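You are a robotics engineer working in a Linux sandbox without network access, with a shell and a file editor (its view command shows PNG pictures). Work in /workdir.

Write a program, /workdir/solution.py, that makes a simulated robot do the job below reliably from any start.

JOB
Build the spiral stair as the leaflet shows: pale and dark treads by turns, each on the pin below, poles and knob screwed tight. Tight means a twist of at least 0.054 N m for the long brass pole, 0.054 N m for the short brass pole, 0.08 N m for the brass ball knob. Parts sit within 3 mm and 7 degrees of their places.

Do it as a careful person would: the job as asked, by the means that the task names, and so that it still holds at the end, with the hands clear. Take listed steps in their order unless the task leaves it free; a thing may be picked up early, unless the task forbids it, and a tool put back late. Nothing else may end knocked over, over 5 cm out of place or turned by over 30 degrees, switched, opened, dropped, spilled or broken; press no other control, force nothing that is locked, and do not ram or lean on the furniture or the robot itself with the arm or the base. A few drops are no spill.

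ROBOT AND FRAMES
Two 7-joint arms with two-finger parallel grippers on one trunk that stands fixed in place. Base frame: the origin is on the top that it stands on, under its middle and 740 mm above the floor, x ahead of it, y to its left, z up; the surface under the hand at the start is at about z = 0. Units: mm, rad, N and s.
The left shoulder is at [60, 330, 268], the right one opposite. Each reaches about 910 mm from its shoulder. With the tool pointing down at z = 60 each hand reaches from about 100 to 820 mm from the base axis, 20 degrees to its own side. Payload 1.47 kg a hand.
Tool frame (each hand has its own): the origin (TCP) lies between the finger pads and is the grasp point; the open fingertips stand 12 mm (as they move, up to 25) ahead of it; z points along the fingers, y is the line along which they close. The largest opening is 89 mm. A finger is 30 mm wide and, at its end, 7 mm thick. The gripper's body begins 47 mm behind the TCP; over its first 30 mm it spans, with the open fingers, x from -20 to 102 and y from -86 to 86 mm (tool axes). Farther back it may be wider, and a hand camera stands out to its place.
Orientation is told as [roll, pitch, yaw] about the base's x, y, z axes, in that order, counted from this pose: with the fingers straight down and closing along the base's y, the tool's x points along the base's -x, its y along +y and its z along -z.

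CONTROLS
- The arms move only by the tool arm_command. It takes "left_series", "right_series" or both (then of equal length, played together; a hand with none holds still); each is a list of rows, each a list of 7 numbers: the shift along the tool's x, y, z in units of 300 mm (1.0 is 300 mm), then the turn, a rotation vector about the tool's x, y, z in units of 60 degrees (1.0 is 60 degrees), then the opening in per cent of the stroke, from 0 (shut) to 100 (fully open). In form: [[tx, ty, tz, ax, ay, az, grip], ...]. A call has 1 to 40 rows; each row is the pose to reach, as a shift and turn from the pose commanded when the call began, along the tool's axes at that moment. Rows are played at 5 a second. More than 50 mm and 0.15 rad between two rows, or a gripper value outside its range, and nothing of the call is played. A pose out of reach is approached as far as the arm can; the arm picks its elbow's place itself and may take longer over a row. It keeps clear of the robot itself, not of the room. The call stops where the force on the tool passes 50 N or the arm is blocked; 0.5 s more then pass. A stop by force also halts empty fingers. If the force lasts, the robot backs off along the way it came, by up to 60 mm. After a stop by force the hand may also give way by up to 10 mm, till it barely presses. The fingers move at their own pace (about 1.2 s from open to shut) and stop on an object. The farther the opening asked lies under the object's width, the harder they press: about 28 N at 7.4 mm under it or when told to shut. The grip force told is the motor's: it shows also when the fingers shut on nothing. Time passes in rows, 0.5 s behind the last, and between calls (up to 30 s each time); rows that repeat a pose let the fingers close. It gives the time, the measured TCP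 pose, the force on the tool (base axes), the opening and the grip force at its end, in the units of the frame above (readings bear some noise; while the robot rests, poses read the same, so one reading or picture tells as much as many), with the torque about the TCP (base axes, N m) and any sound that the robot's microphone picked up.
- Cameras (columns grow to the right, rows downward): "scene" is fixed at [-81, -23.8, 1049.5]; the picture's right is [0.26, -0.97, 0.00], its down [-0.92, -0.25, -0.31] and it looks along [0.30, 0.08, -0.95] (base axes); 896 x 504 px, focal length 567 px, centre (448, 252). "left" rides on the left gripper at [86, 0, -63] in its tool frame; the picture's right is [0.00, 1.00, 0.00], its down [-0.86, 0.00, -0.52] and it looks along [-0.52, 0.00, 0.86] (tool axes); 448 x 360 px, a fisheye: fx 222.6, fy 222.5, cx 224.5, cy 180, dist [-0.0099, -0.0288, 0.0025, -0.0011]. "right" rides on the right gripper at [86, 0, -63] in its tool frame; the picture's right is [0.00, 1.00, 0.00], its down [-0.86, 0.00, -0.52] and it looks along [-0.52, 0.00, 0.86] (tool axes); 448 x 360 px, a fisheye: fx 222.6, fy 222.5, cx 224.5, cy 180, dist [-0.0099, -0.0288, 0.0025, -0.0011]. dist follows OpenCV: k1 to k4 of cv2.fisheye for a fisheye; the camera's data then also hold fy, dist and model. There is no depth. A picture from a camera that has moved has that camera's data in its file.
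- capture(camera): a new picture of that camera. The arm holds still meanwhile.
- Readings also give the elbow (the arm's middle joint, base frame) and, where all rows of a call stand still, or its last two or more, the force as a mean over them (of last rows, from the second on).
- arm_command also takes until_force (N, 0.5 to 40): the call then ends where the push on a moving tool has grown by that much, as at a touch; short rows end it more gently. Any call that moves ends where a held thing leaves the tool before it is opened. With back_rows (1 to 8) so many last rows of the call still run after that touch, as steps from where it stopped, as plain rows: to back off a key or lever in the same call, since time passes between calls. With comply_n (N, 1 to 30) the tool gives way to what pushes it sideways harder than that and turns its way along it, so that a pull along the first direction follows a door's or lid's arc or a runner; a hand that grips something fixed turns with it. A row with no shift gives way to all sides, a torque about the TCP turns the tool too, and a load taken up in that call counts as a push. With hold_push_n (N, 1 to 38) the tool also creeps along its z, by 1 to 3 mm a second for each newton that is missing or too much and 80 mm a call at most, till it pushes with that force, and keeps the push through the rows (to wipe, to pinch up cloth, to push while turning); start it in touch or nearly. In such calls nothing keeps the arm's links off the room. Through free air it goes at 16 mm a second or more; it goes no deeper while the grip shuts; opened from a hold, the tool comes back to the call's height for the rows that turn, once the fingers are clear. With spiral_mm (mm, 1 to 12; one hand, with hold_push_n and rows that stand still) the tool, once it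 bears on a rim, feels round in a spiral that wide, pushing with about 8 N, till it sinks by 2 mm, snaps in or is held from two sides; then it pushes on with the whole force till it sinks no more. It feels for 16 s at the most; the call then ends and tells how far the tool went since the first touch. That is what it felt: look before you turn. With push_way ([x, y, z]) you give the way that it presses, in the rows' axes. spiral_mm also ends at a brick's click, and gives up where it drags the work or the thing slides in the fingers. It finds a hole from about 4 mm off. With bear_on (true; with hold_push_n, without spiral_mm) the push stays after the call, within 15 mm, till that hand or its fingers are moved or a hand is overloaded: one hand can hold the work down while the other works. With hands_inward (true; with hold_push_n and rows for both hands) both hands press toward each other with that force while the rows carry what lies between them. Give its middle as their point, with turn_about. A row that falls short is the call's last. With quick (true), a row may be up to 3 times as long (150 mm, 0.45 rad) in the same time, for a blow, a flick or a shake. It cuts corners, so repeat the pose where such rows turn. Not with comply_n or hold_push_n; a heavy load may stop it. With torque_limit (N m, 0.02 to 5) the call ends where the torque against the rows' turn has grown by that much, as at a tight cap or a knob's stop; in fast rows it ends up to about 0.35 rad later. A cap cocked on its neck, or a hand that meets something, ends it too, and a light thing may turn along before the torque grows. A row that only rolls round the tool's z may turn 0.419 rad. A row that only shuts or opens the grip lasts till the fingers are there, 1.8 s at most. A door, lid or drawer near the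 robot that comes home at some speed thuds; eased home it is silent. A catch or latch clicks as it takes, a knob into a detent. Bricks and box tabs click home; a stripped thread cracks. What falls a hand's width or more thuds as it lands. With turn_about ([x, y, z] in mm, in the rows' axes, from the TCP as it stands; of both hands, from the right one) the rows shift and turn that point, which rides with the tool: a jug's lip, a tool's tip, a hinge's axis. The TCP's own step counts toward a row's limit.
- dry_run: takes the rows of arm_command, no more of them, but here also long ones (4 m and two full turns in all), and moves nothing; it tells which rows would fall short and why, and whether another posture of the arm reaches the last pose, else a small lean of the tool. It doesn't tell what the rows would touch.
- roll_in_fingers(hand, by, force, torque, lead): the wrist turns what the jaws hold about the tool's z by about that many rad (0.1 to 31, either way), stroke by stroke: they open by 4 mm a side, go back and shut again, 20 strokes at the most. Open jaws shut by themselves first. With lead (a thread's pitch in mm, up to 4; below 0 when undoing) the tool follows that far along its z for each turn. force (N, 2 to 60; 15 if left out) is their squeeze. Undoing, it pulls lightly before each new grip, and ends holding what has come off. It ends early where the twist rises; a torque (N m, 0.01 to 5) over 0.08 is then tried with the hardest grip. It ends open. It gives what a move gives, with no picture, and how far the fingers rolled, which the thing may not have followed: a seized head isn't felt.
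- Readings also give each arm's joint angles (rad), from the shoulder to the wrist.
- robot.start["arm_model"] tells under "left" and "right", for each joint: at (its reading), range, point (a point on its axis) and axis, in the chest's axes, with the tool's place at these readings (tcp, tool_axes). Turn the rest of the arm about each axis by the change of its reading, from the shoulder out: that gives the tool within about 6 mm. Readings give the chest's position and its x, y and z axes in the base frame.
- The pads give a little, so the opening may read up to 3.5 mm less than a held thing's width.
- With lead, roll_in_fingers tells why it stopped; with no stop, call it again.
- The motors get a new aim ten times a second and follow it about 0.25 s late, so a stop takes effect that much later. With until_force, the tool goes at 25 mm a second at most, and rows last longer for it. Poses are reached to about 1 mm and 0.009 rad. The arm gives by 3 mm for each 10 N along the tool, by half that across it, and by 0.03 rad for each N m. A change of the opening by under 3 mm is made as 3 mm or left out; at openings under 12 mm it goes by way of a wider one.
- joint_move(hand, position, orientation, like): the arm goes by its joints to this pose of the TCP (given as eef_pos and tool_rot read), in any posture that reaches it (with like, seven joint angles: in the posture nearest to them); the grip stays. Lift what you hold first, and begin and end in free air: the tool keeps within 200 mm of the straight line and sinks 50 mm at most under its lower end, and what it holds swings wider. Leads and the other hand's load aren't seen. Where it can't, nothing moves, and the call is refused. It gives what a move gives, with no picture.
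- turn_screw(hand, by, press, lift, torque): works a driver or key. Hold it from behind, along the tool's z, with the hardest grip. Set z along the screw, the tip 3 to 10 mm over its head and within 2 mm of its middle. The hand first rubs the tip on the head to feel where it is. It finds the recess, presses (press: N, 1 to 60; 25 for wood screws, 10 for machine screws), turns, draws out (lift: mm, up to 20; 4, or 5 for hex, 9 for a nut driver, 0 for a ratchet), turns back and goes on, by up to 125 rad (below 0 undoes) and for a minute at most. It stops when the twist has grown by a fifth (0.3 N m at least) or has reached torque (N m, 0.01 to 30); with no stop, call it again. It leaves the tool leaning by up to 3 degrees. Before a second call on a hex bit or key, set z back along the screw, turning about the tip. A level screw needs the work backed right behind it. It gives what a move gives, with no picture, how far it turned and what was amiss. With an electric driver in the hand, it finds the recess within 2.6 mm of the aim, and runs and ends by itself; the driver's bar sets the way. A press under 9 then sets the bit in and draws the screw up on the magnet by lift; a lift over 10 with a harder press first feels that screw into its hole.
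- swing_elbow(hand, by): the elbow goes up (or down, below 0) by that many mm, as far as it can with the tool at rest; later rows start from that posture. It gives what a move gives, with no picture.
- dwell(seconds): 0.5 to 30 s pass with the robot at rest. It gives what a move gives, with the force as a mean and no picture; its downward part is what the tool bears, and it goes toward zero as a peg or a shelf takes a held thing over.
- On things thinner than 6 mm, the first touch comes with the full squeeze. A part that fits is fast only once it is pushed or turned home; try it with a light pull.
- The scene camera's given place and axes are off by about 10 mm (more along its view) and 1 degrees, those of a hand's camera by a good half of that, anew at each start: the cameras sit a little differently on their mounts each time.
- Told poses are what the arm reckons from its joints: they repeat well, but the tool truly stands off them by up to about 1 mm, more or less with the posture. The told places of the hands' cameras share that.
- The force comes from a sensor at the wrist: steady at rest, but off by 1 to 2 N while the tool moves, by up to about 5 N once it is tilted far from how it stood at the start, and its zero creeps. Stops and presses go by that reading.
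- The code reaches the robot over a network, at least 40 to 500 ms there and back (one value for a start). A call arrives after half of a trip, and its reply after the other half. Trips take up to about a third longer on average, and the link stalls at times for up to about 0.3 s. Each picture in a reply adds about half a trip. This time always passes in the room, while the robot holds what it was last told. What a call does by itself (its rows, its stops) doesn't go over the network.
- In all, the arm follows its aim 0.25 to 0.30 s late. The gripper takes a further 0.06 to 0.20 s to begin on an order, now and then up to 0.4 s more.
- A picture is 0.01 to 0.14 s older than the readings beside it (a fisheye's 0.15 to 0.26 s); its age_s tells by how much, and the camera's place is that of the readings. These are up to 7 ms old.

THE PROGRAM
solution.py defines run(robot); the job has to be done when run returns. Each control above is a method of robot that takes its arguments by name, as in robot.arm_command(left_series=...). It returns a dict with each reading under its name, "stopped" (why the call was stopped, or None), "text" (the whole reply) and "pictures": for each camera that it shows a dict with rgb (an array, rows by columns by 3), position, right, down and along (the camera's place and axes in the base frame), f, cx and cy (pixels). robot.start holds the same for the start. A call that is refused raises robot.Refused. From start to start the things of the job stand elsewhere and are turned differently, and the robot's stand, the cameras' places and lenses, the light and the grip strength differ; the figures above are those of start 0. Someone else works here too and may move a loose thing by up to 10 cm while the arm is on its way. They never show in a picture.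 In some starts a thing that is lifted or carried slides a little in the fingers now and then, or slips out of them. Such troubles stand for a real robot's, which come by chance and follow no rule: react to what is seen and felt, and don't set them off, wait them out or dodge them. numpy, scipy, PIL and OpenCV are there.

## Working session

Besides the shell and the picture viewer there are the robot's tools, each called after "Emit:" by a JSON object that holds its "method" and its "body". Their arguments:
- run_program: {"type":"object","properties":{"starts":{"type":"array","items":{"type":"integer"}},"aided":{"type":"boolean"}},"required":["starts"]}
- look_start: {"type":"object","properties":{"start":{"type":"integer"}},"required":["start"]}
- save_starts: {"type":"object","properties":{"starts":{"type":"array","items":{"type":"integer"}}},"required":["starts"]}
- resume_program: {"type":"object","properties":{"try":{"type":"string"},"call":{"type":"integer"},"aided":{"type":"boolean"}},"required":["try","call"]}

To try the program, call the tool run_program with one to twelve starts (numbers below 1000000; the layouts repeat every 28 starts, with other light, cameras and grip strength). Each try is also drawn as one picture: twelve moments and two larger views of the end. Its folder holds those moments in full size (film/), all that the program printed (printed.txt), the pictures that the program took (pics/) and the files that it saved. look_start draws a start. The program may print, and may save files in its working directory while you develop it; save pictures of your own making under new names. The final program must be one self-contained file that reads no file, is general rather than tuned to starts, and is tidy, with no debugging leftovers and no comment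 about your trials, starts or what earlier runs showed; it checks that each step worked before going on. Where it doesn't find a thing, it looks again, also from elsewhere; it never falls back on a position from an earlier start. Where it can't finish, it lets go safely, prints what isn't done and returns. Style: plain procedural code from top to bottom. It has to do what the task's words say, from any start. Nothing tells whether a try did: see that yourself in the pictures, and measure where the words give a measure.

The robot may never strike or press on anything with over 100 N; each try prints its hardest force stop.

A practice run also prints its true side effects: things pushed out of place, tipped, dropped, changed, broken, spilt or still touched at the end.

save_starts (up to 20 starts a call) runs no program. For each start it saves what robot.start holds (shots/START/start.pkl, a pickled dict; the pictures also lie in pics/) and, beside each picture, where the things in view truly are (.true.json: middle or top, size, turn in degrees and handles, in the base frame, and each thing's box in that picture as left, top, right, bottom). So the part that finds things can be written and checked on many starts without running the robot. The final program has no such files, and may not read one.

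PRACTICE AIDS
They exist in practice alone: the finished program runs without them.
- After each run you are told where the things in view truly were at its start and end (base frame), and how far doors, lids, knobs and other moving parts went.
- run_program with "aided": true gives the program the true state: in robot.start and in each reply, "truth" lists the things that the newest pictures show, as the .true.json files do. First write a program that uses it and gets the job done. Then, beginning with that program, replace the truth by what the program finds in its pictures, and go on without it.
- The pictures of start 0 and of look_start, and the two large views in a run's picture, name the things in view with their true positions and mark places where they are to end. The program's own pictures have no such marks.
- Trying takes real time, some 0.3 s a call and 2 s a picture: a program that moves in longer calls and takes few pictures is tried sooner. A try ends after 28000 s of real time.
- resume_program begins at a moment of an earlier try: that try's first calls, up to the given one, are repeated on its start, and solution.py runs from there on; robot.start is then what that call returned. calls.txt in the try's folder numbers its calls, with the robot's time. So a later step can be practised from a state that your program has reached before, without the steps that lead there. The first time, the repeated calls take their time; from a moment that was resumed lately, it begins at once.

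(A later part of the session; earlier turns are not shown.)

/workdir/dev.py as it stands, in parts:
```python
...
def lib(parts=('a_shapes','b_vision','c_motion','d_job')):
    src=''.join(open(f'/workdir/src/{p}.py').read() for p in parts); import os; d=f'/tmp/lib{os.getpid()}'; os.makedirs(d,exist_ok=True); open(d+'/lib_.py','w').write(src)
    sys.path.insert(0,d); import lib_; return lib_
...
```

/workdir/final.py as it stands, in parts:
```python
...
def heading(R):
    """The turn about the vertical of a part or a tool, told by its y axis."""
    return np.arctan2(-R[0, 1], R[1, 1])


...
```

Emit:
{"method": "run_program", "body": {"starts": [0,1,3,15], "aided": true}}

```text
start 0: the program ran to its end; ended at 458 s after 214 calls; force stops 0; side effects: none; picture: runs/025_start0/film.png
truly, at the start (base frame, mm): pale maple tread middle [206.0, -242.0, 42.0], turned 114.0 degrees; dark walnut tread middle [172.0, 109.0, 32.0], turned -132.0 degrees; pale maple tread middle [361.0, -122.0, 42.0], turned -15.0 degrees; dark walnut tread middle [458.0, 249.0, 42.0], turned -130.0 degrees; pale maple tread middle [459.0, 124.0, 42.0], turned -74.0 degrees; dark walnut tread middle [171.0, -36.0, 34.0], turned 62.0 degrees; pale maple tread middle [256.0, 278.0, 42.0], turned -15.0 degrees; dark walnut tread middle [337.0, -240.0, 42.0], turned -6.0 degrees; pale maple tread middle [466.0, -122.0, 42.0], turned -15.0 degrees; dark walnut tread middle [345.0, 296.0, 42.0], turned 88.0 degrees; pale maple tread middle [351.0, 179.0, 42.0], turned -152.0 degrees; railed landing middle [471.0, -233.0, 45.0], turned -143.0 degrees; long brass pole middle [438.0, 365.0, 74.0], turned 90.0 degrees; short brass pole middle [382.0, 365.0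, 58.0], turned 90.0 degrees; brass ball knob middle [308.0, 386.0, 21.0], turned -80.0 degrees; teal t-shirt middle [304.0, 545.0, 34.0], its own corners (two of the hem, then the upper outer ends) [[373.0, 545.0, 2.0], [316.0, 545.0, 1.0], [275.0, 639.0, 1.0], [363.0, 463.0, 5.0]], the middle of its top edge [213.0, 550.0, 2.0], 21% lying open
truly, at the end (base frame, mm): pale maple tread middle [206.0, -242.0, 42.0], turned 114.0 degrees; dark walnut tread middle [172.0, 109.0, 32.0], turned -132.0 degrees; pale maple tread middle [296.0, 36.0, 71.0], turned 120.0 degrees; dark walnut tread middle [458.0, 249.0, 42.0], turned -130.0 degrees; pale maple tread middle [296.0, 4.0, 105.0], turned -179.0 degrees; dark walnut tread middle [292.0, 20.0, 88.0], turned 151.0 degrees; pale maple tread middle [256.0, 278.0, 42.0], turned -15.0 degrees; dark walnut tread middle [337.0, -240.0, 42.0], turned -6.0 degrees; pale maple tread middle [450.0, -114.0, 46.0], turned -74.0 degrees; dark walnut tread middle [308.0, -8.0, 122.0], turned -149.0 degrees; pale maple tread middle [351.0, 179.0, 42.0], turned -153.0 degrees; railed landing middle [471.0, -233.0, 45.0], turned -143.0 degrees; long brass pole middle [324.0, 20.0, 103.0], turned 93.0 degrees; stair job board middle [360.0, 20.0, 16.0], turned -90.0 degrees; slate plinth middle [324.0, 20.0, 29.0], turned -90.0 degrees; stair leaflet middle [641.0, -7.0, 133.0], turned -91.0 degrees
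................................................................................................................................................................................................................................................................................................................................................................................................................................................................................................................................................................................................................................................................................................................................................................................................................................................................................................................................................................................................................................................................................................................................................................................................................................................................................................................................................................................................................................................................................................................................................................................................................................................................................................................................................................................................................................................................................................................................................................................................................................................................................................................................................................................................................................................................................................................................................................................................................................................................................................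....................................................................
END calls 214 real 388 left 10

start 1: the program ran to its end; ended at 2531 s after 1220 calls; force stops 0; side effects: none; picture: runs/025_start1/film.png
truly, at the start (base frame, mm): pale maple tread middle [256.0, -372.0, 42.0], turned -15.0 degrees; dark walnut tread middle [256.0, 28.0, 42.0], turned -15.0 degrees; pale maple tread middle [361.0, -272.0, 42.0], turned -15.0 degrees; dark walnut tread middle [506.0, 182.0, 42.0], turned 158.0 degrees; pale maple tread middle [470.0, -31.0, 42.0], turned 101.0 degrees; dark walnut tread middle [173.0, -218.0, 35.0], turned 60.0 degrees; pale maple tread middle [256.0, 128.0, 42.0], turned -15.0 degrees; dark walnut tread middle [361.0, -372.0, 42.0], turned -15.0 degrees; pale maple tread middle [472.0, -181.0, 42.0], turned -73.0 degrees; dark walnut tread middle [361.0, 128.0, 42.0], turned -15.0 degrees; pale maple tread middle [361.0, 28.0, 42.0], turned -15.0 degrees; railed landing middle [492.0, -449.0, 45.0], turned -73.0 degrees; long brass pole middle [438.0, 215.0, 74.0], turned 90.0 degrees; short brass pole middle [382.0, 215.0, 58.0], turned 90.0 degrees; brass ball knob middle [316.0, 234.0, 21.0], turned 175.0 degrees; slate plinth middle [325.0, -130.0, 29.0], turned -90.0 degrees
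truly, at the end (base frame, mm): pale maple tread middle [326.0, -94.0, 240.0], turned 57.0 degrees; dark walnut tread middle [292.0, -126.0, 88.0], turned 149.0 degrees; pale maple tread middle [322.0, -159.0, 139.0], turned -122.0 degrees; dark walnut tread middle [306.0, -154.0, 122.0], turned -151.0 degrees; pale maple tread middle [350.0, -145.0, 173.0], turned -63.0 degrees; dark walnut tread middle [338.0, -156.0, 156.0], turned -92.0 degrees; pale maple tread middle [353.0, -113.0, 206.0], turned -3.0 degrees; dark walnut tread middle [342.0, -100.0, 223.0], turned 27.0 degrees; pale maple tread middle [296.0, -110.0, 71.0], turned 120.0 degrees; dark walnut tread middle [356.0, -129.0, 189.0], turned -33.0 degrees; pale maple tread middle [295.0, -142.0, 105.0], turned 179.0 degrees; railed landing middle [297.0, -96.0, 259.0], turned 87.0 degrees; short brass pole middle [324.0, -127.0, 206.0], turned 94.0 degrees; brass ball knob middle [283.0, 131.0, 26.0], turned -126.0 degrees; teal t-shirt middle [303.0, 395.0, 34.0], its own corners (two of the hem, then the upper outer ends) [[372.0, 395.0, 2.0], [316.0, 395.0, 1.0], [275.0, 489.0, 1.0], [362.0, 313.0, 5.0]], the middle of its top edge [212.0, 400.0, 2.0], 21% lying open; yellow duster middle [384.0, -645.0, 16.0], its own corners [[398.0, -672.0, 1.0], [309.0, -639.0, 1.0], [392.0, -696.0, 21.0], [520.0, -680.0, 1.0]], 28% lying open
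................................................................................................................................................................................................................................................................................................................................................................................................................................................................................................................................................................................................................................................................................................................................................................................................................................................................................................................................................................................................................................................................................................................................................................................................................................................................................................................................................................................................................................................................................................................................................................................................................................................................................................................................................................................................................................................................................................................................................................................................................................................................................................................................................................................................................................................................................................................................................................................................................................................................................................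...................................................................
END calls 1220 real 2631 left 1

start 3: the program ran to its end; ended at 1821 s after 942 calls; force stops 0; side effects: none; picture: runs/025_start3/film.png
truly, at the start (base frame, mm): pale maple tread middle [256.0, -322.0, 42.0], turned -15.0 degrees; dark walnut tread middle [256.0, 78.0, 42.0], turned -15.0 degrees; pale maple tread middle [361.0, -222.0, 42.0], turned -15.0 degrees; dark walnut tread middle [503.0, 228.0, 42.0], turned 96.0 degrees; pale maple tread middle [466.0, 78.0, 42.0], turned -15.0 degrees; dark walnut tread middle [180.0, -157.0, 39.0], turned 176.0 degrees; pale maple tread middle [256.0, 178.0, 42.0], turned -15.0 degrees; dark walnut tread middle [361.0, -322.0, 42.0], turned -15.0 degrees; pale maple tread middle [478.0, -185.0, 42.0], turned -76.0 degrees; dark walnut tread middle [364.0, 175.0, 42.0], turned -152.0 degrees; pale maple tread middle [361.0, 78.0, 42.0], turned -15.0 degrees; railed landing middle [499.0, -417.0, 45.0], turned -22.0 degrees; long brass pole middle [438.0, 265.0, 74.0], turned 90.0 degrees; short brass pole middle [382.0, 265.0, 58.0], turned 90.0 degrees; brass ball knob middle [319.0, 293.0, 21.0], turned 113.0 degrees; slate plinth middle [325.0, -80.0, 29.0], turned -90.0 degrees
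truly, at the end (base frame, mm): pale maple tread middle [321.0, -48.0, 240.0], turned 62.0 degrees; dark walnut tread middle [307.0, -109.0, 122.0], turned -149.0 degrees; pale maple tread middle [295.0, -65.0, 71.0], turned 120.0 degrees; dark walnut tread middle [338.0, -53.0, 223.0], turned 32.0 degrees; pale maple tread middle [350.0, -97.0, 172.0], turned -59.0 degrees; dark walnut tread middle [290.0, -81.0, 88.0], turned 150.0 degrees; pale maple tread middle [350.0, -65.0, 206.0], turned 2.0 degrees; dark walnut tread middle [339.0, -108.0, 156.0], turned -89.0 degrees; pale maple tread middle [295.0, -97.0, 105.0], turned -179.0 degrees; dark walnut tread middle [355.0, -81.0, 189.0], turned -29.0 degrees; pale maple tread middle [323.0, -113.0, 139.0], turned -119.0 degrees; railed landing middle [292.0, -53.0, 259.0], turned 93.0 degrees; short brass pole middle [322.0, -81.0, 206.0], turned 95.0 degrees; brass ball knob middle [300.0, 167.0, 26.0], turned -126.0 degrees; teal t-shirt middle [304.0, 445.0, 34.0], its own corners (two of the hem, then the upper outer ends) [[373.0, 445.0, 2.0], [316.0, 445.0, 1.0], [275.0, 539.0, 1.0], [363.0, 363.0, 5.0]], the middle of its top edge [213.0, 450.0, 2.0], 21% lying open; yellow duster middle [384.0, -595.0, 16.0], its own corners [[398.0, -623.0, 1.0], [309.0, -589.0, 1.0], [391.0, -646.0, 21.0], [520.0, -630.0, 1.0]], 28% lying open
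................................................................................................................................................................................................................................................................................................................................................................................................................................................................................................................................................................................................................................................................................................................................................................................................................................................................................................................................................................................................................................................................................................................................................................................................................................................................................................................................................................................................................................................................................................................................................................................................................................................................................................................................................................................................................................................................................................................................................................................................................................................................................................................................................................................................................................................................................................................................................................................................................................................................................................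....................................................................
END calls 942 real 1674 left 1

start 15: the program ran to its end; ended at 756 s after 317 calls; force stops 0; side effects: none; picture: runs/025_start15/film.png
truly, at the start (base frame, mm): pale maple tread middle [151.0, -215.0, 34.0], turned 28.0 degrees; dark walnut tread middle [260.0, 170.0, 42.0], turned 107.0 degrees; pale maple tread middle [361.0, -122.0, 42.0], turned -15.0 degrees; dark walnut tread middle [466.0, 278.0, 42.0], turned -15.0 degrees; pale maple tread middle [465.0, 102.0, 42.0], turned 110.0 degrees; dark walnut tread middle [202.0, -117.0, 42.0], turned 80.0 degrees; pale maple tread middle [256.0, 278.0, 42.0], turned -15.0 degrees; dark walnut tread middle [337.0, -231.0, 42.0], turned 148.0 degrees; pale maple tread middle [466.0, -122.0, 42.0], turned -15.0 degrees; dark walnut tread middle [361.0, 278.0, 42.0], turned -15.0 degrees; pale maple tread middle [361.0, 178.0, 42.0], turned -15.0 degrees; railed landing middle [477.0, -268.0, 45.0], turned 26.0 degrees; long brass pole middle [438.0, 365.0, 74.0], turned 90.0 degrees; short brass pole middle [382.0, 365.0, 58.0], turned 90.0 degrees; brass ball knob middle [290.0, 365.0, 26.0], turned 90.0 degrees; teal t-shirt middle [304.0, 545.0, 34.0], its own corners (two of the hem, then the upper outer ends) [[373.0, 545.0, 2.0], [316.0, 545.0, 1.0], [275.0, 639.0, 1.0], [363.0, 463.0, 5.0]], the middle of its top edge [213.0, 550.0, 2.0], 21% lying open
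truly, at the end (base frame, mm): pale maple tread middle [150.0, -215.0, 34.0], turned 28.0 degrees; dark walnut tread middle [308.0, -8.0, 121.0], turned -148.0 degrees; pale maple tread middle [296.0, 3.0, 104.0], turned -179.0 degrees; dark walnut tread middle [466.0, 278.0, 42.0], turned -15.0 degrees; pale maple tread middle [324.0, -13.0, 138.0], turned -118.0 degrees; dark walnut tread middle [292.0, 20.0, 88.0], turned 151.0 degrees; pale maple tread middle [256.0, 278.0, 42.0], turned -15.0 degrees; dark walnut tread middle [340.0, -9.0, 156.0], turned -88.0 degrees; pale maple tread middle [352.0, 3.0, 173.0], turned -59.0 degrees; dark walnut tread middle [288.0, -163.0, 42.0], turned 14.0 degrees; pale maple tread middle [296.0, 36.0, 71.0], turned 120.0 degrees; railed landing middle [477.0, -268.0, 45.0], turned 26.0 degrees; short brass pole middle [324.0, 20.0, 206.0], turned 90.0 degrees; yellow duster middle [384.0, -495.0, 16.0], its own corners [[398.0, -523.0, 1.0], [309.0, -489.0, 1.0], [391.0, -546.0, 21.0], [520.0, -530.0, 1.0]], 28% lying open; stair job board middle [360.0, 20.0, 16.0], turned -90.0 degrees; slate plinth middle [324.0, 20.0, 29.0], turned -90.0 degrees
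................................................................................................................................................................................................................................................................................................................................................................................................................................................................................................................................................................................................................................................................................................................................................................................................................................................................................................................................................................................................................................................................................................................................................................................................................................................................................................................................................................................................................................................................................................................................................................................................................................................................................................................................................................................................................................................................................................................................................................................................................................................................................................................................................................................................................................................................................................................................................................................................................................................................................................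.....................................................................
END calls 317 real 674 left 6
```

```bash
cd /workdir; for k in 0 15; do echo == $k; grep -v '^\.\.\.' runs/025_start$k/printed.txt | grep -v 'feel' | cut -c1-260 | tail -32; done
```

```text
== 0
  [161] choose tread 4: [358.1, 267.1, 9.4] y88.9 l0.8 0.4s left y-135 l26 w24
  [173] pick_up [357.8, 267.1, 9.0] y88.5 l1.0 q0.80 w23.5
  [180] see_load q0.83 d[-0.6, 0.2, -0.4] r[-0.1, -0.2, 0.2] w23.5
  [180] line_up stair [323.7, 19.9, 10.0] y-0.4 l0.0 axis [323.9, 19.7, 90.0] tool [327.4, 33.5, 120.3] y74.7 l26.2
tread 4 is on
  [198] choose tread 5: [434.6, -130.3, 10.5] y-14.6 l0.5 0.2s left y-165 l26 w24
  [209] pick_up [433.4, -129.5, 10.8] y-14.6 l0.2 q0.83 w24.0
    210 arm_command ['time: 453.7', "left joints allow a turn about the tool's z of: [4.538, -1.745]", 'stopped in row 4 (left hand): the held thing left the tool; the commanded pose is now the measured one']
tread 5: the left arm stopped: stopped in row 4 (left hand): the held thing left the tool; the commanded pose is now the measured one; trying again
ile "solution.py", line 1406, in do_step
    _LOG.append(dict(n=job.robot.n,state=_cp.deepcopy(_state(job)),where=['step',step.name])); return _ds(job,step)
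                                                                                                      ~~~^^^^^^^^^^
  File "solution.py", line 1327, in do_step
    back_off(job)
    ~~~~~~~~^^^^^
  File "solution.py", line 1310, in back_off
    put_down(job, arm, arm.held.pose)
    ~~~~~~~~^^^^^^^^^^^^^^^^^^^^^^^^^
  File "solution.py", line 1207, in put_down
    see_load(job, arm, look(job, arm))
    ~~~~~~~~^^^^^^^^^^^^^^^^^^^^^^^^^^
  File "solution.py", line 1387, in g
    r=f(*a,**k); s=after(r,before,*a,**k)
  File "solution.py", line 1185, in see_load
    check_hold(arm)
    ~~~~~~~~~~^^^^^
  File "solution.py", line 1148, in check_hold
    raise Trouble("it is not in the fingers")
<run_path>.Trouble: it is not in the fingers

calls 214 real 388 robot None
END calls 214 real 388 left 10
== 15
  [287] pick_up [383.2, 365.8, 9.5] y-0.2 l0.0 q0.64 w12.0
  [291] see_load q0.67 d[0.1, 0.5, 0.4] r[0.0, 1.4, -0.0] w12.0
  [291] line_up stair [325.4, 20.5, 10.0] y0.7 l0.0 axis [325.4, 20.4, 158.0] tool [324.2, 19.1, 234.8] y29.9 l1.5
    296 roll_in_fingers ['time: 717.0', 'fingers rolled: 1.85', 'strokes: 3', 'stopped: the twist at the wrist rose to the torque asked for']
short pole is on
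  [298] choose tread 8: [330.7, 269.4, 9.5] y-14.7 l0.6 1.6s left y160 l26 w2.5 to [281.8, -194.5, 10.0] y-0.0 l0.0 > left y165 l26 w24
  [307] pick_up [330.4, 269.9, 9.6] y-14.7 l0.3 q0.74 w2.8
    311 arm_command ['time: 746.3', "left joints allow a turn about the tool's z of: [4.538, -2.618]", 'stopped in row 6 (left hand): the held thing left the tool; the commanded pose is now the measured one']
tread 8: the left arm stopped: stopped in row 6 (left hand): the held thing left the tool; the commanded pose is now the measured one; trying again
ile "solution.py", line 1406, in do_step
    _LOG.append(dict(n=job.robot.n,state=_cp.deepcopy(_state(job)),where=['step',step.name])); return _ds(job,step)
                                                                                                      ~~~^^^^^^^^^^
  File "solution.py", line 1327, in do_step
    back_off(job)
    ~~~~~~~~^^^^^
  File "solution.py", line 1310, in back_off
    put_down(job, arm, arm.held.pose)
    ~~~~~~~~^^^^^^^^^^^^^^^^^^^^^^^^^
  File "solution.py", line 1207, in put_down
    see_load(job, arm, look(job, arm))
    ~~~~~~~~^^^^^^^^^^^^^^^^^^^^^^^^^^
  File "solution.py", line 1387, in g
    r=f(*a,**k); s=after(r,before,*a,**k)
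  File "solution.py", line 1185, in see_load
    check_hold(arm)
    ~~~~~~~~~~^^^^^
  File "solution.py", line 1148, in check_hold
    raise Trouble("it is not in the fingers")
<run_path>.Trouble: it is not in the fingers

calls 317 real 674 robot None
END calls 317 real 674 left 6
```

```bash
cd /workdir && for k in 1 3; do echo == $k; grep -v '^\.\.\.' runs/025_start$k/printed.txt | grep -v 'feel\|see_load\|pick_up\|line_up' | cut -c1-230 | tail -70; done
```

```text
== 1
  [51] take_stock True 12v 14s stair [325.6, -129.7, 10.0] y0.1 l0.0 tre0.80/1.7 tre0.87/1.7 tre0.83/1.6 tre0.83/1.6 tre0.77/1.6 tre0.81/0.8 tre0.84/1.5 tre0.83/0.7 tre0.74/0.5 tre0.67/0.4 lan0.68 tre0.75/0.6 lon0.62 sho0.52 kno0.
  [51] choose long pole: [438.6, 215.3, 9.6] y0.0 l0.1 0.2s left y-0 l0 w12
    72 roll_in_fingers ['time: 208.1', 'fingers rolled: 2.321', 'strokes: 3', 'stopped: the twist at the wrist rose to the torque asked for']
long pole is on
  [74] choose tread 1: [450.1, -159.1, 9.0] y-73.1 l0.6 0.2s right y150 l26 w24
tread 1 is on
  [116] choose tread 2: [224.8, 20.0, 10.8] y-14.9 l0.2 0.2s left y-165 l26 w24
tread 2 is on
  [144] choose tread 3: [330.2, 19.9, 10.1] y-14.5 l0.6 0.3s left y-165 l26 w24
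tread 3 is on
  [177] choose tread 4: [537.4, 186.2, 10.8] y158.8 l0.3 0.3s left y-120 l26 w24
tread 4 is on
  [211] choose tread 5: [330.5, -279.4, 12.0] y-14.7 l0.4 0.2s left y165 l26 w24
tread 5 is on
  [235] choose tread 6: [181.5, -250.4, 3.4] y57.1 l18.7 1.2s right y-60 l26 w2.5 to [387.2, -296.2, 10.0] y-0.0 l0.0 > left y-180 l26 w24
tread 6: it is no longer where it was; trying again
  [291] take_stock True 6v 11s stair [325.0, -128.7, 10.0] y1.4 l0.0 tre0.82/1.7 tre0.78/1.4 tre0.87/1.6 tre0.75/0.5 tre0.81/0.7 tre0.75/0.5 lan0.67 sho0.51 kno0.68
  [291] choose tread 6: [411.8, -349.5, 11.7] y-6.8 l0.2 1.3s right y-145 l0 w24 to [387.2, -296.2, 10.0] y-0.0 l0.0 > right y-120 l26 w24
tread 6 is on
  [334] choose tread 7: [489.7, -54.7, 10.6] y101.5 l1.1 0.4s right y165 l26 w24
tread 7 is on
  [377] choose short pole: [382.3, 215.3, 9.8] y-0.0 l0.1 0.2s left y-0 l0 w12
    401 roll_in_fingers ['time: 953.9', 'fingers rolled: 1.885', 'strokes: 3', 'stopped: the twist at the wrist rose to the torque asked for']
short pole is on
  [403] choose tread 8: [330.3, 119.3, 10.0] y-14.3 l1.2 1.0s left y-165 l0 w24 to [357.2, 63.8, 10.0] y-0.0 l0.0 > left y-165 l26 w24
tread 8 is on
  [441] choose tread 9: [225.2, 119.4, 11.1] y-14.7 l0.2 0.2s left y-150 l26 w24
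tread 9 is on
  [462] choose tread 10: [329.9, -379.2, 9.9] y-14.5 l0.4 1.2s right y-165 l0 w24 to [372.2, -326.2, 10.0] y-0.0 l0.0 > right y-135 l26 w24
tread 10 is on
  [504] choose tread 11: [225.1, -379.8, 11.1] y-14.5 l0.5 1.2s right y-100 l26 w2.5 to [258.3, -413.7, 10.0] y45.0 l0.0 > right y-165 l26 w24
tread 11 is on
  [542] choose landing: [457.1, -430.0, 10.3] y-72.1 l0.2 0.3s right y-175 l26 w24
landing is on
  [579] choose knob: [300.7, 232.8, 14.8] y-4.9 l81.0 0.6s left y180 l58 w24 to [281.0, 135.6, 10.0] y45.0 l0.0 > left y-0 l0 w24
knob: something is in the fingers' way; trying again
  [611] take_stock True 5v 11s stair [325.3, -128.8, 10.0] y2.0 l0.0 kno0.71
  [611] choose knob: [300.8, 233.2, 16.4] y-6.5 l81.0 0.6s left y180 l58 w24 to [281.0, 135.6, 10.0] y45.0 l0.0 > left y-0 l0 w24
knob: it does not go on; trying again
  [737] take_stock True 5v 11s stair [323.4, -125.9, 10.0] y2.2 l0.0 kno0.74
  [737] choose knob: [281.0, 134.5, 8.4] y-0.0 l0.0 0.2s left y-0 l0 w24
knob: it does not go on; trying again
  [847] take_stock True 6v 12s stair [324.1, -126.2, 10.0] y2.5 l0.0 kno0.71
  [847] choose knob: [281.3, 133.7, 9.6] y0.0 l0.0 0.3s left y90 l0 w24
knob: it does not go on; trying again
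  [954] take_stock False 6v 16s stair [325.0, -126.3, 10.0] y2.2 l0.0 kno0.71
  [978] take_stock False 12v 15s stair [325.0, -126.3, 10.0] y2.2 l0.0 kno0.71
  [1005] take_stock False 18v 16s stair [325.0, -126.3, 10.0] y2.2 l0.0 kno0.71
  [1005] choose knob: [280.5, 135.4, 9.5] y0.1 l0.2 0.3s left y120 l0 w24
knob: it does not go on; trying again
  [1112] take_stock True 6v 13s stair [323.6, -126.8, 10.0] y-2.5 l0.0 kno0.76
  [1112] choose knob: [281.6, 132.2, 9.9] y-0.0 l0.0 0.3s left y150 l0 w24
knob: it does not go on; trying again
  [1220] take_stock True 6v 11s stair [325.1, -128.3, 10.0] y-2.7 l0.0 kno0.76
Traceback (most recent call last):
  File "solution.py", line 1418, in run
    try: _run(rob)
         ~~~~^^^^^
  File "solution.py", line 1353, in run
    do_step(job, job.steps[0])
    ~~~~~~~^^^^^^^^^^^^^^^^^^^
  File "solution.py", line 1406, in do_step
    _LOG.append(dict(n=job.robot.n,state=_cp.deepcopy(_state(job)),where=['step',step.name])); return _ds(job,step)
                                                                                                      ~~~^^^^^^^^^^
  File "solution.py", line 1329, in do_step
    raise Trouble("too many tries went wrong")
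<run_path>.Trouble: too many tries went wrong

calls 1220 real 2631 robot None
END calls 1220 real 2631 left 1
== 3
  [51] take_stock True 12v 14s stair [325.7, -80.5, 10.0] y-0.1 l0.0 tre0.91/1.6 tre0.85/1.6 tre0.75/1.5 tre0.81/1.6 tre0.78/0.5 tre0.78/0.8 tre0.83/0.7 tre0.72/1.5 tre0.74/1.8 tre0.69/0.4 tre0.75/0.6 lan0.73 lon0.55 sho0.50 kno0.
  [51] choose long pole: [439.5, 264.0, 8.7] y-0.0 l0.2 0.2s left y30 l0 w12
    72 roll_in_fingers ['time: 193.1', 'fingers rolled: 1.728', 'strokes: 3', 'stopped: the twist at the wrist rose to the torque asked for']
long pole is on
  [74] choose tread 1: [330.4, -229.1, 11.5] y-14.8 l0.4 0.3s right y150 l26 w24
tread 1 is on
  [103] choose tread 2: [212.4, -145.8, 7.6] y175.8 l9.7 0.1s right y-165 l26 w24
tread 2 is on
  [125] choose tread 3: [456.8, -162.5, 9.7] y-76.4 l0.6 0.5s right y-165 l26 w24
tread 3 is on
  [152] choose tread 4: [225.1, 68.9, 11.1] y-14.7 l1.3 0.3s left y-165 l26 w24
tread 4: it is no longer where it was; trying again
  [189] take_stock False 6v 10s stair [323.8, -80.0, 10.0] y1.2 l0.0 tre0.83/1.6 tre0.87/1.6 tre0.79/0.4 tre0.79/0.9 tre0.66/1.6 tre0.80/0.8 tre0.64/0.4 tre0.66/1.4 lan0.71 sho0.50
  [213] take_stock True 12v 15s stair [323.6, -81.4, 10.0] y1.0 l0.0 tre0.88/1.7 tre0.88/1.8 tre0.80/0.5 tre0.78/0.8 tre0.80/0.7 tre0.68/1.6 tre0.70/0.5 tre0.65/1.5 lan0.73 sho0.50 kno0.51
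  [213] choose tread 4: [240.4, 95.7, 9.8] y-16.6 l0.7 0.2s left y-165 l26 w24
tread 4 is on
  [247] choose tread 5: [329.4, 69.6, 13.5] y-14.8 l0.5 0.2s left y-165 l26 w24
tread 5 is on
  [280] choose tread 6: [330.0, -329.0, 9.5] y-14.6 l0.3 1.6s right y-165 l0 w24 to [381.9, -353.4, 10.0] y45.0 l0.0 > right y-165 l26 w24
tread 6 is on
  [324] choose tread 7: [432.9, 70.1, 14.1] y-15.0 l0.4 0.2s left y-165 l26 w24
tread 7 is on
  [351] choose short pole: [382.5, 263.9, 9.4] y-0.0 l0.1 0.2s left y30 l0 w12
    370 roll_in_fingers ['time: 806.2', 'fingers rolled: 1.484', 'strokes: 3', 'stopped: the twist at the wrist rose to the torque asked for']
short pole is on
  [372] choose tread 8: [381.0, 200.5, 9.5] y-151.7 l0.4 0.2s left y-150 l26 w24
tread 8 is on
  [396] choose tread 9: [224.7, 168.9, 11.3] y-14.9 l0.5 0.2s left y-135 l26 w24
tread 9 is on
  [417] choose tread 10: [522.7, 200.4, 8.2] y96.6 l3.5 1.0s left y-165 l0 w24 to [390.7, 124.2, 10.0] y-0.0 l0.0 > left y-165 l26 w24
tread 10 is on
  [456] choose tread 11: [224.5, -328.9, 10.8] y-14.8 l0.1 1.1s right y-25 l22 w24 to [261.9, -368.4, 10.0] y45.0 l0.0 > right y-150 l26 w24
tread 11 is on
  [506] choose landing: [463.1, -430.9, 10.3] y-21.9 l0.4 0.2s right y-130 l26 w24
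landing is on
  [527] choose knob: [309.9, 284.2, 17.2] y39.5 l81.0 13.6s left y-0 l81 w28 to [284.6, 181.0, 19.0] y-0.0 l81.0 > left y180 l53 w24 to [284.6, 181.0, 10.0] y45.0 l0.0 > left y-0 l0 w24
knob: it is no longer where it was; trying again
  [556] take_stock False 5v 11s stair [323.7, -80.3, 10.0] y1.3 l0.0 
  [580] take_stock True 11v 17s stair [323.5, -80.0, 10.0] y1.2 l0.0 kno0.50
knob: no hand has room to take it; trying again
  [601] take_stock True 5v 10s stair [323.6, -80.5, 10.0] y1.3 l0.0 kno0.53
knob: no hand has room to take it; trying again
  [622] take_stock False 5v 10s stair [323.8, -80.4, 10.0] y1.3 l0.0 
  [644] take_stock True 11v 17s stair [323.3, -79.9, 10.0] y1.2 l0.0 kno0.50
  [644] choose knob: [309.9, 284.3, 16.9] y38.2 l81.0 11.8s left y180 l81 w28 to [284.6, 181.0, 19.0] y-0.0 l81.0 > left y180 l53 w24 to [284.6, 181.0, 10.0] y45.0 l0.0 > left y-0 l0 w24
knob: it is no longer where it was; trying again
  [691] take_stock True 5v 11s stair [323.7, -80.1, 10.0] y1.4 l0.0 kno0.69
  [691] choose knob: [314.8, 181.0, 16.0] y-172.5 l81.0 37.0s left y-0 l81 w28 to [299.6, 166.0, 19.0] y-0.0 l81.0 > left y180 l53 w24 to [299.6, 166.0, 10.0] y45.0 l0.0 > left y-0 l0 w24
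knob: it does not go on; trying again
  [838] take_stock True 5v 11s stair [323.1, -79.1, 10.0] y3.1 l0.0 kno0.73
  [838] choose knob: [300.0, 165.7, 6.4] y0.0 l0.0 0.3s left y-0 l0 w24
knob: it does not go on; trying again
  [942] take_stock True 5v 12s stair [322.8, -79.1, 10.0] y2.4 l0.0 kno0.74
Traceback (most recent call last):
  File "solution.py", line 1418, in run
    try: _run(rob)
         ~~~~^^^^^
  File "solution.py", line 1353, in run
    do_step(job, job.steps[0])
    ~~~~~~~^^^^^^^^^^^^^^^^^^^
  File "solution.py", line 1406, in do_step
    _LOG.append(dict(n=job.robot.n,state=_cp.deepcopy(_state(job)),where=['step',step.name])); return _ds(job,step)
                                                                                                      ~~~^^^^^^^^^^
  File "solution.py", line 1329, in do_step
    raise Trouble("too many tries went wrong")
<run_path>.Trouble: too many tries went wrong

calls 942 real 1674 robot None
END calls 942 real 1674 left 1
```

```bash
cd /workdir && grep -v '^\.\.\.' runs/025_start1/printed.txt | awk '/choose landing/{f=1} f' | cut -c1-200 | head -72
```

```text
  [542] choose landing: [457.1, -430.0, 10.3] y-72.1 l0.2 0.3s right y-175 l26 w24
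  [552] pick_up [456.8, -431.0, 9.4] y-72.3 l0.7 q0.73 w24.0
  [558] see_load q0.86 d[0.2, -0.7, -0.0] r[-0.4, 0.3, -0.4] w24.0
  [558] line_up stair [324.6, -128.7, 10.0] y1.9 l0.0 axis [325.3, -129.0, 226.0] tool [327.4, -143.3, 256.3] y-83.3 l26.0
  [562] feel True off [0.1, 0.1, 4.5] F[-2.9, -1.4, 0.3] w24.0
  [565] feel True off [0.1, 0.5, 5.3] F[-2.9, -1.5, -0.1] w24.0
  [568] feel True off [0.3, -0.6, 5.0] F[-2.9, -1.2, 0.0] w24.0
  [571] feel True off [0.2, 0.5, 5.2] F[-1.8, -3.3, 0.4] w24.0
  [574] feel False off [-0.3, -0.3, 0.4] F[-1.5, -1.0, -0.5] w24.0
  [577] feel True off [-0.2, -0.3, 2.6] F[-1.5, -0.8, 1.0] w24.0
landing is on
  [579] choose knob: [300.7, 232.8, 14.8] y-4.9 l81.0 0.6s left y180 l58 w24 to [281.0, 135.6, 10.0] y45.0 l0.0 > left y-0 l0 w24
  [587] feel True off [0.1, 0.2, 3.8] F[-0.1, -1.0, 0.2] w40.1
knob: something is in the fingers' way; trying again
  [611] take_stock True 5v 11s stair [325.3, -128.8, 10.0] y2.0 l0.0 kno0.71
  [611] choose knob: [300.8, 233.2, 16.4] y-6.5 l81.0 0.6s left y180 l58 w24 to [281.0, 135.6, 10.0] y45.0 l0.0 > left y-0 l0 w24
  [620] feel True off [0.1, -0.1, 2.3] F[0.3, -1.2, -0.2] w39.6
  [623] pick_up [298.9, 233.4, 16.3] y-6.8 l81.0 q0.66 w23.3
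  [627] see_load q0.70 d[-1.6, 0.5, -2.2] r[0.0, -5.4, 0.1] w23.3
  [630] feel True off [0.2, 0.1, 2.0] F[-0.2, -1.5, -0.5] w23.3
  [644] pick_up [282.7, 137.6, 8.9] y44.7 l0.3 q0.69 w22.8
  [648] see_load q0.74 d[-1.1, 0.3, -0.0] r[0.1, 0.2, -0.0] w22.8
  [648] line_up stair [325.6, -128.1, 10.0] y2.0 l0.0 axis [325.8, -128.8, 244.0] tool [324.8, -129.5, 277.9] y-0.0 l0.2
  [651] feel True off [1.2, -0.1, 3.2] F[1.3, 0.0, 0.3] w22.8
  [654] feel True off [-0.2, 0.2, 3.5] F[1.9, 0.4, 0.0] w22.8
  [657] feel False off [0.2, -0.4, 3.4] F[2.8, -1.4, 3.2] w22.8
  [660] feel True off [-0.7, -0.6, 6.2] F[0.0, -0.4, 0.4] w22.8
  [663] feel True off [0.2, 0.2, 6.2] F[-0.1, -0.5, 0.0] w22.8
  [666] feel True off [1.6, 1.1, 3.5] F[2.0, 0.2, 0.4] w22.8
  [669] feel True off [-2.0, -1.6, 6.3] F[-0.1, -0.4, 0.3] w22.8
  [672] feel False off [-0.4, 0.3, 3.7] F[-1.1, -0.2, 4.1] w22.8
  [675] feel False off [-0.5, -0.1, 3.5] F[-0.1, -1.7, 3.9] w22.8
  [678] feel False off [0.2, -0.7, 3.7] F[0.5, -3.3, 3.1] w22.8
  [681] feel True off [0.2, 0.7, 3.7] F[0.4, -1.6, -1.1] w22.8
  [684] feel True off [1.1, 0.1, 3.7] F[2.4, 0.3, 0.0] w22.8
  [687] feel True off [-0.9, -0.4, 6.6] F[0.2, -0.1, 0.2] w22.8
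  [690] feel True off [-0.3, 0.2, 6.2] F[0.2, -0.4, 0.2] w22.8
  [693] feel True off [-0.1, -0.0, 6.5] F[-0.1, -0.2, 0.2] w22.8
  [696] feel True off [-0.4, -0.1, 6.3] F[0.2, -0.5, 0.6] w22.8
  [699] feel True off [0.8, 0.3, 6.5] F[-0.3, -0.7, 0.3] w22.8
  [702] feel True off [-0.3, -0.6, 6.3] F[0.0, -0.5, 0.3] w22.8
  [705] feel True off [0.3, 0.5, 6.4] F[0.0, -0.4, 0.0] w22.8
knob: it does not go on; trying again
  [712] see_load q0.62 d[-0.5, -0.4, 1.5] r[0.0, 0.2, -0.0] w22.8
  [715] feel True off [0.3, -0.1, 1.5] F[0.1, -0.4, -0.3] w22.8
  [737] take_stock True 5v 11s stair [323.4, -125.9, 10.0] y2.2 l0.0 kno0.74
  [737] choose knob: [281.0, 134.5, 8.4] y-0.0 l0.0 0.2s left y-0 l0 w24
  [749] pick_up [282.6, 135.3, 8.4] y-0.0 l0.0 q0.69 w22.8
  [753] see_load q0.75 d[-0.5, 0.3, -1.0] r[0.2, 0.1, 0.0] w22.8
  [753] line_up stair [324.6, -125.8, 10.0] y3.7 l0.0 axis [325.1, -126.8, 244.0] tool [324.9, -127.4, 277.1] y-0.0 l0.1
  [756] feel False off [0.6, -0.2, 3.8] F[0.4, 0.4, 4.2] w22.8
  [759] feel True off [0.1, 0.3, 3.8] F[0.4, -0.6, -0.1] w22.8
  [762] feel False off [0.3, -0.6, 3.9] F[0.0, -0.3, 4.2] w22.8
  [765] feel True off [0.7, -0.2, 3.8] F[2.2, -0.4, -0.2] w22.8
  [768] feel True off [-0.2, -0.6, 6.5] F[0.1, -0.3, 0.2] w22.8
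  [771] feel True off [-0.8, 0.0, 6.7] F[0.3, -0.4, 0.3] w22.8
  [774] feel True off [0.6, 1.2, 3.9] F[0.0, 0.6, -0.5] w22.8
  [777] feel True off [-0.9, -0.0, 3.9] F[-1.6, 2.7, 0.3] w22.8
  [780] feel True off [-0.5, -0.6, 3.9] F[-0.8, -0.1, -0.7] w22.8
  [783] feel True off [0.3, -1.0, 4.1] F[-1.6, -1.1, 0.3] w22.8
  [786] feel True off [0.7, -0.8, 4.0] F[1.3, -4.0, -0.4] w22.8
  [789] feel True off [0.5, 1.5, 6.9] F[0.4, -0.9, 0.3] w22.8
  [792] feel True off [-0.1, -0.0, 6.7] F[0.2, 0.1, 0.0] w22.8
  [795] feel True off [0.1, -0.4, 6.7] F[0.2, -0.3, 0.5] w22.8
  [798] feel True off [-0.0, 0.3, 6.7] F[0.3, -0.2, 0.1] w22.8
  [801] feel True off [-0.0, -0.0, 6.9] F[0.2, -0.3, 0.2] w22.8
  [804] feel True off [-0.1, 0.1, 6.9] F[0.6, -1.0, 0.2] w22.8
  [807] feel True off [-0.2, 0.2, 6.8] F[0.0, -0.3, 0.5] w22.8
  [810] feel True off [0.1, -0.6, 6.9] F[0.3, -0.5, 0.3] w22.8
knob: it does not go on; trying again
  [817] see_load q0.74 d[-0.2, -0.1, 0.6] r[0.1, 0.2, 0.0] w22.8
  [820] feel True off [0.4, -0.3, 3.7] F[0.4, -0.2, 0.1] w22.8
```

View /workdir/runs/025_start1/film.png

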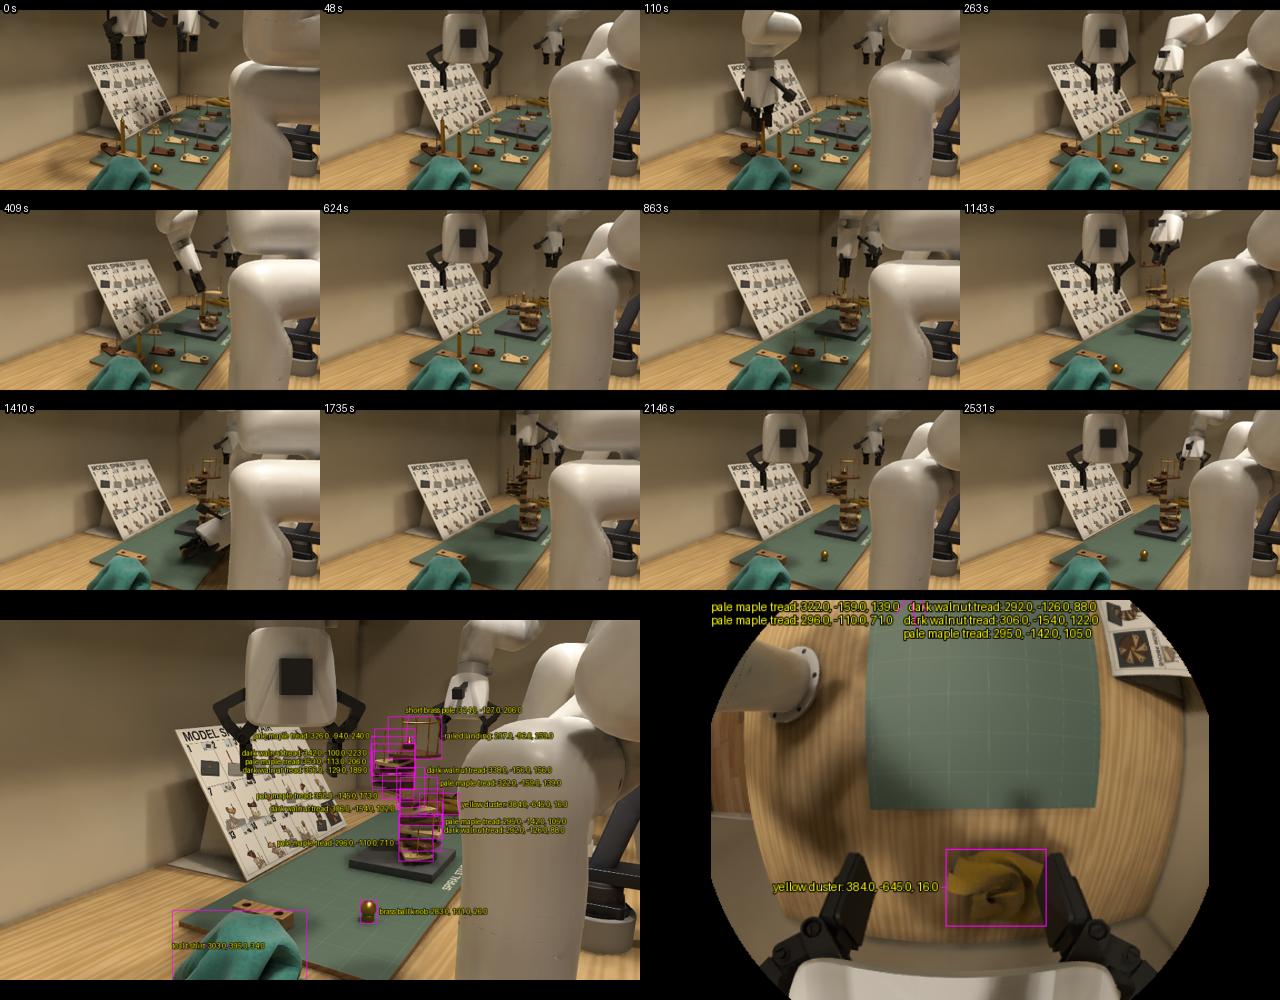

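```bash
cd /workdir
cat > /tmp/tr.py <<'E'
import sys,pickle,numpy as np
sys.path.insert(0,'/workdir')
from dev import *
S=lib()
L=[e for e in pickle.load(open(f'/workdir/runs/{sys.argv[1]}/log.pkl','rb')) if 'pic' in e]
for e in L:
    if 'line_up' not in e['where']: continue
    T=e['truth']; T=T['things'] if isinstance(T,dict) else T
    pl=[t for t in T if 'plinth' in t['name']]; po=[t for t in T if 'pole' in t['name'] and t['centre'][2]>90]
    b=e['state']['built'][0]['pose']; c=b[0]
    tr=sorted([t for t in T if ('tread' in t['name'] or 'landing' in t['name']) and np.hypot(*(np.array(t['centre'][:2])-c[:2]))<45 and t['centre'][2]>60],key=lambda t:t['centre'][2])
    print(e['n'],np.round(c[:2],1),round(S.heading(b[1])/S.DEG,1),[(t['centre'][:2],t['yaw']) for t in pl],[(t['centre'][:2],t['yaw']) for t in po],[ (round((t['centre'][2]-71)/17)+1,round((t['yaw']+15)%30-15)) for t in tr])
E
python /tmp/tr.py 025_start1; python /tmp/tr.py 025_start3
```

```text
67 [ 325.6 -129.7] 0.1 [([325.0, -130.0], -90.0)] [([346.0, -130.0], 89.0)] []
95 [ 326.5 -129.2] 0.1 [([325.0, -129.0], -90.0)] [([325.0, -129.0], 93.0)] []
135 [ 324.5 -130.1] -0.3 [([325.0, -129.0], -90.0)] [([325.0, -129.0], 93.0)] [(1, 0)]
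162 [ 324.9 -128.7] 0.3 [([325.0, -129.0], -90.0)] [([325.0, -129.0], 93.0)] [(1, 0), (2, 1)]
190 [ 325.5 -128.8] 0.1 [([325.0, -129.0], -90.0)] [([325.0, -129.0], 93.0)] [(1, 0), (2, 1), (3, 1)]
226 [ 325.2 -129.3] 1.0 [([325.0, -129.0], -90.0)] [([325.0, -129.0], 93.0)] [(1, 0), (2, 1), (3, 1), (4, 1)]
322 [ 325.  -128.7] 1.4 [([325.0, -129.0], -90.0)] [([325.0, -129.0], 93.0)] [(1, 0), (2, 1), (3, 1), (4, 1), (5, 1)]
350 [ 325.  -129.9] 1.5 [([325.0, -129.0], -90.0)] [([325.0, -129.0], 93.0)] [(1, 0), (2, 0), (3, 1), (4, 1), (5, 1), (6, 1)]
396 [ 324.  -129.3] 2.1 [([325.0, -129.0], -90.0)] [([325.0, -129.0], 93.0), ([345.0, -130.0], 90.0)] [(1, 0), (2, 1), (3, 1), (4, 1), (5, 1), (6, 1), (7, 1)]
432 [ 326.1 -128.9] 0.8 [] [([325.0, -129.0], 92.0), ([325.0, -129.0], 94.0)] [(1, 0), (2, 1), (3, 1), (4, 1), (5, 1), (6, 2), (7, 1)]
453 [ 326.6 -130. ] 1.4 [] [([325.0, -129.0], 92.0), ([325.0, -129.0], 94.0)] [(1, 0), (2, 1), (3, 1), (4, 1), (5, 1), (6, 1), (7, 1), (8, 1)]
495 [ 327.2 -129. ] 1.5 [] [([325.0, -129.0], 92.0), ([325.0, -129.0], 94.0)] [(1, 0), (2, 0), (3, 1), (4, 1), (5, 1), (6, 1), (7, 1), (8, 1), (9, 1)]
533 [ 324.9 -128.2] 1.4 [] [([325.0, -129.0], 92.0), ([325.0, -129.0], 94.0)] [(1, 0), (2, 1), (3, 1), (4, 2), (5, 1), (6, 1), (7, 1), (8, 1), (9, 2), (10, 1)]
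558 [ 324.8 -128.3] 1.9 [] [([325.0, -129.0], 92.0), ([325.0, -129.0], 94.0)] [(1, 0), (2, 0), (3, 1), (4, 2), (5, 1), (6, 1), (7, 2), (8, 2), (9, 2), (10, 1), (11, 1)]
648 [ 325.3 -128.8] 2.0 [] [([325.0, -129.0], 92.0), ([325.0, -129.0], 94.0)] [(1, 0), (2, 0), (3, 1), (4, 2), (5, 2), (6, 2), (7, 2), (8, 2), (9, 2), (10, 2), (11, 2), (12, 2)]
753 [ 323.4 -125.9] 2.2 [] [([324.0, -127.0], 92.0), ([324.0, -127.0], 94.0)] [(1, 0), (2, 0), (3, 1), (4, 2), (5, 2), (6, 2), (7, 2), (8, 3), (9, 3), (10, 4), (11, 4), (12, 5)]
862 [ 324.1 -126.2] 2.5 [] [([324.0, -127.0], 92.0), ([324.0, -127.0], 94.0)] [(1, 0), (2, 0), (3, 1), (4, 2), (5, 2), (6, 2), (7, 2), (8, 2), (9, 2), (10, 2), (11, 2), (12, 2)]
1020 [ 325.  -126.3] 2.2 [] [([324.0, -127.0], 92.0), ([324.0, -127.0], 94.0)] [(1, 0), (2, -1), (3, -1), (4, -2), (5, -2), (6, -3), (7, -3), (8, -4), (9, -4), (10, -5), (11, -5), (12, -5)]
1127 [ 323.6 -126.8] -2.5 [] [([324.0, -127.0], 92.0), ([324.0, -127.0], 94.0)] [(1, 0), (2, -1), (3, -1), (4, -2), (5, -2), (6, -3), (7, -3), (8, -4), (9, -4), (10, -4), (11, -4), (12, -4)]
67 [325.7 -80.5] -0.1 [([325.0, -80.0], -90.0)] [([344.0, -69.0], 89.0)] []
94 [325.5 -80.7] 0.0 [([323.0, -81.0], -90.0)] [([323.0, -81.0], 99.0)] []
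116 [323.5 -80.3] -0.3 [([323.0, -81.0], -90.0)] [([323.0, -81.0], 99.0)] [(1, -1)]
143 [322.8 -80.2] -0.5 [([323.0, -81.0], -90.0)] [([323.0, -81.0], 99.0)] [(1, 0), (2, 0)]
229 [323.6 -81.4] 1.0 [([323.0, -81.0], -90.0)] [([323.0, -81.0], 99.0)] [(1, 0), (2, 0), (3, 1)]
262 [322.9 -82.3] 0.7 [([323.0, -81.0], -90.0)] [([323.0, -81.0], 99.0)] [(1, 0), (2, 0), (3, 1), (4, 1)]
315 [323.5 -82.7] 0.8 [([323.0, -81.0], -90.0)] [([323.0, -81.0], 99.0)] [(1, 0), (2, 0), (3, 1), (4, 1), (5, 1)]
342 [324.1 -80.6] 0.8 [([323.0, -81.0], -90.0)] [([323.0, -81.0], 99.0)] [(1, 0), (2, 0), (3, 1), (4, 1), (5, 1), (6, 0)]
365 [323.7 -82.2] 0.7 [([323.0, -81.0], -90.0)] [([323.0, -81.0], 99.0), ([342.0, -71.0], 90.0)] [(1, 0), (2, 0), (3, 0), (4, 1), (5, 1), (6, 1), (7, 0)]
387 [323.2 -81.3] 0.3 [] [([323.0, -81.0], 97.0), ([323.0, -81.0], 95.0)] [(1, 0), (2, 0), (3, 1), (4, 1), (5, 1), (6, 1), (7, 0)]
408 [323.6 -82.5] 0.8 [] [([323.0, -81.0], 97.0), ([323.0, -81.0], 95.0)] [(1, 0), (2, 0), (3, 0), (4, 1), (5, 1), (6, 1), (7, 1), (8, 0)]
447 [324.  -80.9] 0.6 [] [([323.0, -81.0], 97.0), ([323.0, -81.0], 95.0)] [(1, 0), (2, 0), (3, 1), (4, 1), (5, 1), (6, 1), (7, 1), (8, 1), (9, 0)]
497 [323.6 -81.2] 0.8 [] [([323.0, -81.0], 97.0), ([323.0, -81.0], 95.0)] [(1, 0), (2, 0), (3, 1), (4, 1), (5, 1), (6, 1), (7, 1), (8, 1), (9, 1), (10, 1)]
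518 [322.9 -80.1] 1.3 [] [([323.0, -81.0], 97.0), ([323.0, -81.0], 95.0)] [(1, 0), (2, 0), (3, 1), (4, 1), (5, 1), (6, 1), (7, 1), (8, 1), (9, 1), (10, 1), (11, 1)]
750 [323.7 -80.1] 1.4 [] [([323.0, -81.0], 97.0), ([323.0, -81.0], 95.0)] [(1, 0), (2, 0), (3, 1), (4, 1), (5, 1), (6, 1), (7, 1), (8, 1), (9, 1), (10, 1), (11, 1), (12, 1)]
854 [323.1 -79.1] 3.1 [] [([323.0, -81.0], 97.0), ([323.0, -81.0], 95.0)] [(1, 0), (2, 0), (3, 1), (4, 1), (5, 2), (6, 2), (7, 2), (8, 3), (9, 3), (10, 3), (11, 3), (12, 3)]
```

```bash
cd /workdir && tail -8 runs/025_start0/calls.txt | cut -c1-330; echo; tail -12 runs/025_start15/calls.txt | cut -c1-330; ls runs/025_start0 runs/025_start0/film; ls runs/025_start0/pics | tail -3
```

```text
207 448.7 s arm_command
208 450.6 s arm_command
209 452.4 s arm_command
210 453.7 s arm_command
211 455.3 s arm_command
212 456.4 s joint_move
213 457.7 s arm_command
214 457.8 s capture

306 736.5 s arm_command
307 738.5 s arm_command
308 740.7 s arm_command
309 742.7 s joint_move
310 744.6 s joint_move
311 746.3 s arm_command
312 748.0 s arm_command
313 750.1 s arm_command
314 752.2 s joint_move
315 754.1 s joint_move
316 756.0 s arm_command
317 756.2 s capture
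runs/025_start0:
calls.txt
film
film.png
log.pkl
pics
printed.txt
solution.py

runs/025_start0/film:
00_0s.png
01_18s.png
02_35s.png
03_57s.png
04_88s.png
05_104s.png
06_181s.png
07_230s.png
08_271s.png
09_336s.png
10_394s.png
11_458s.png
238_left.png
248_left.json
248_left.png
```

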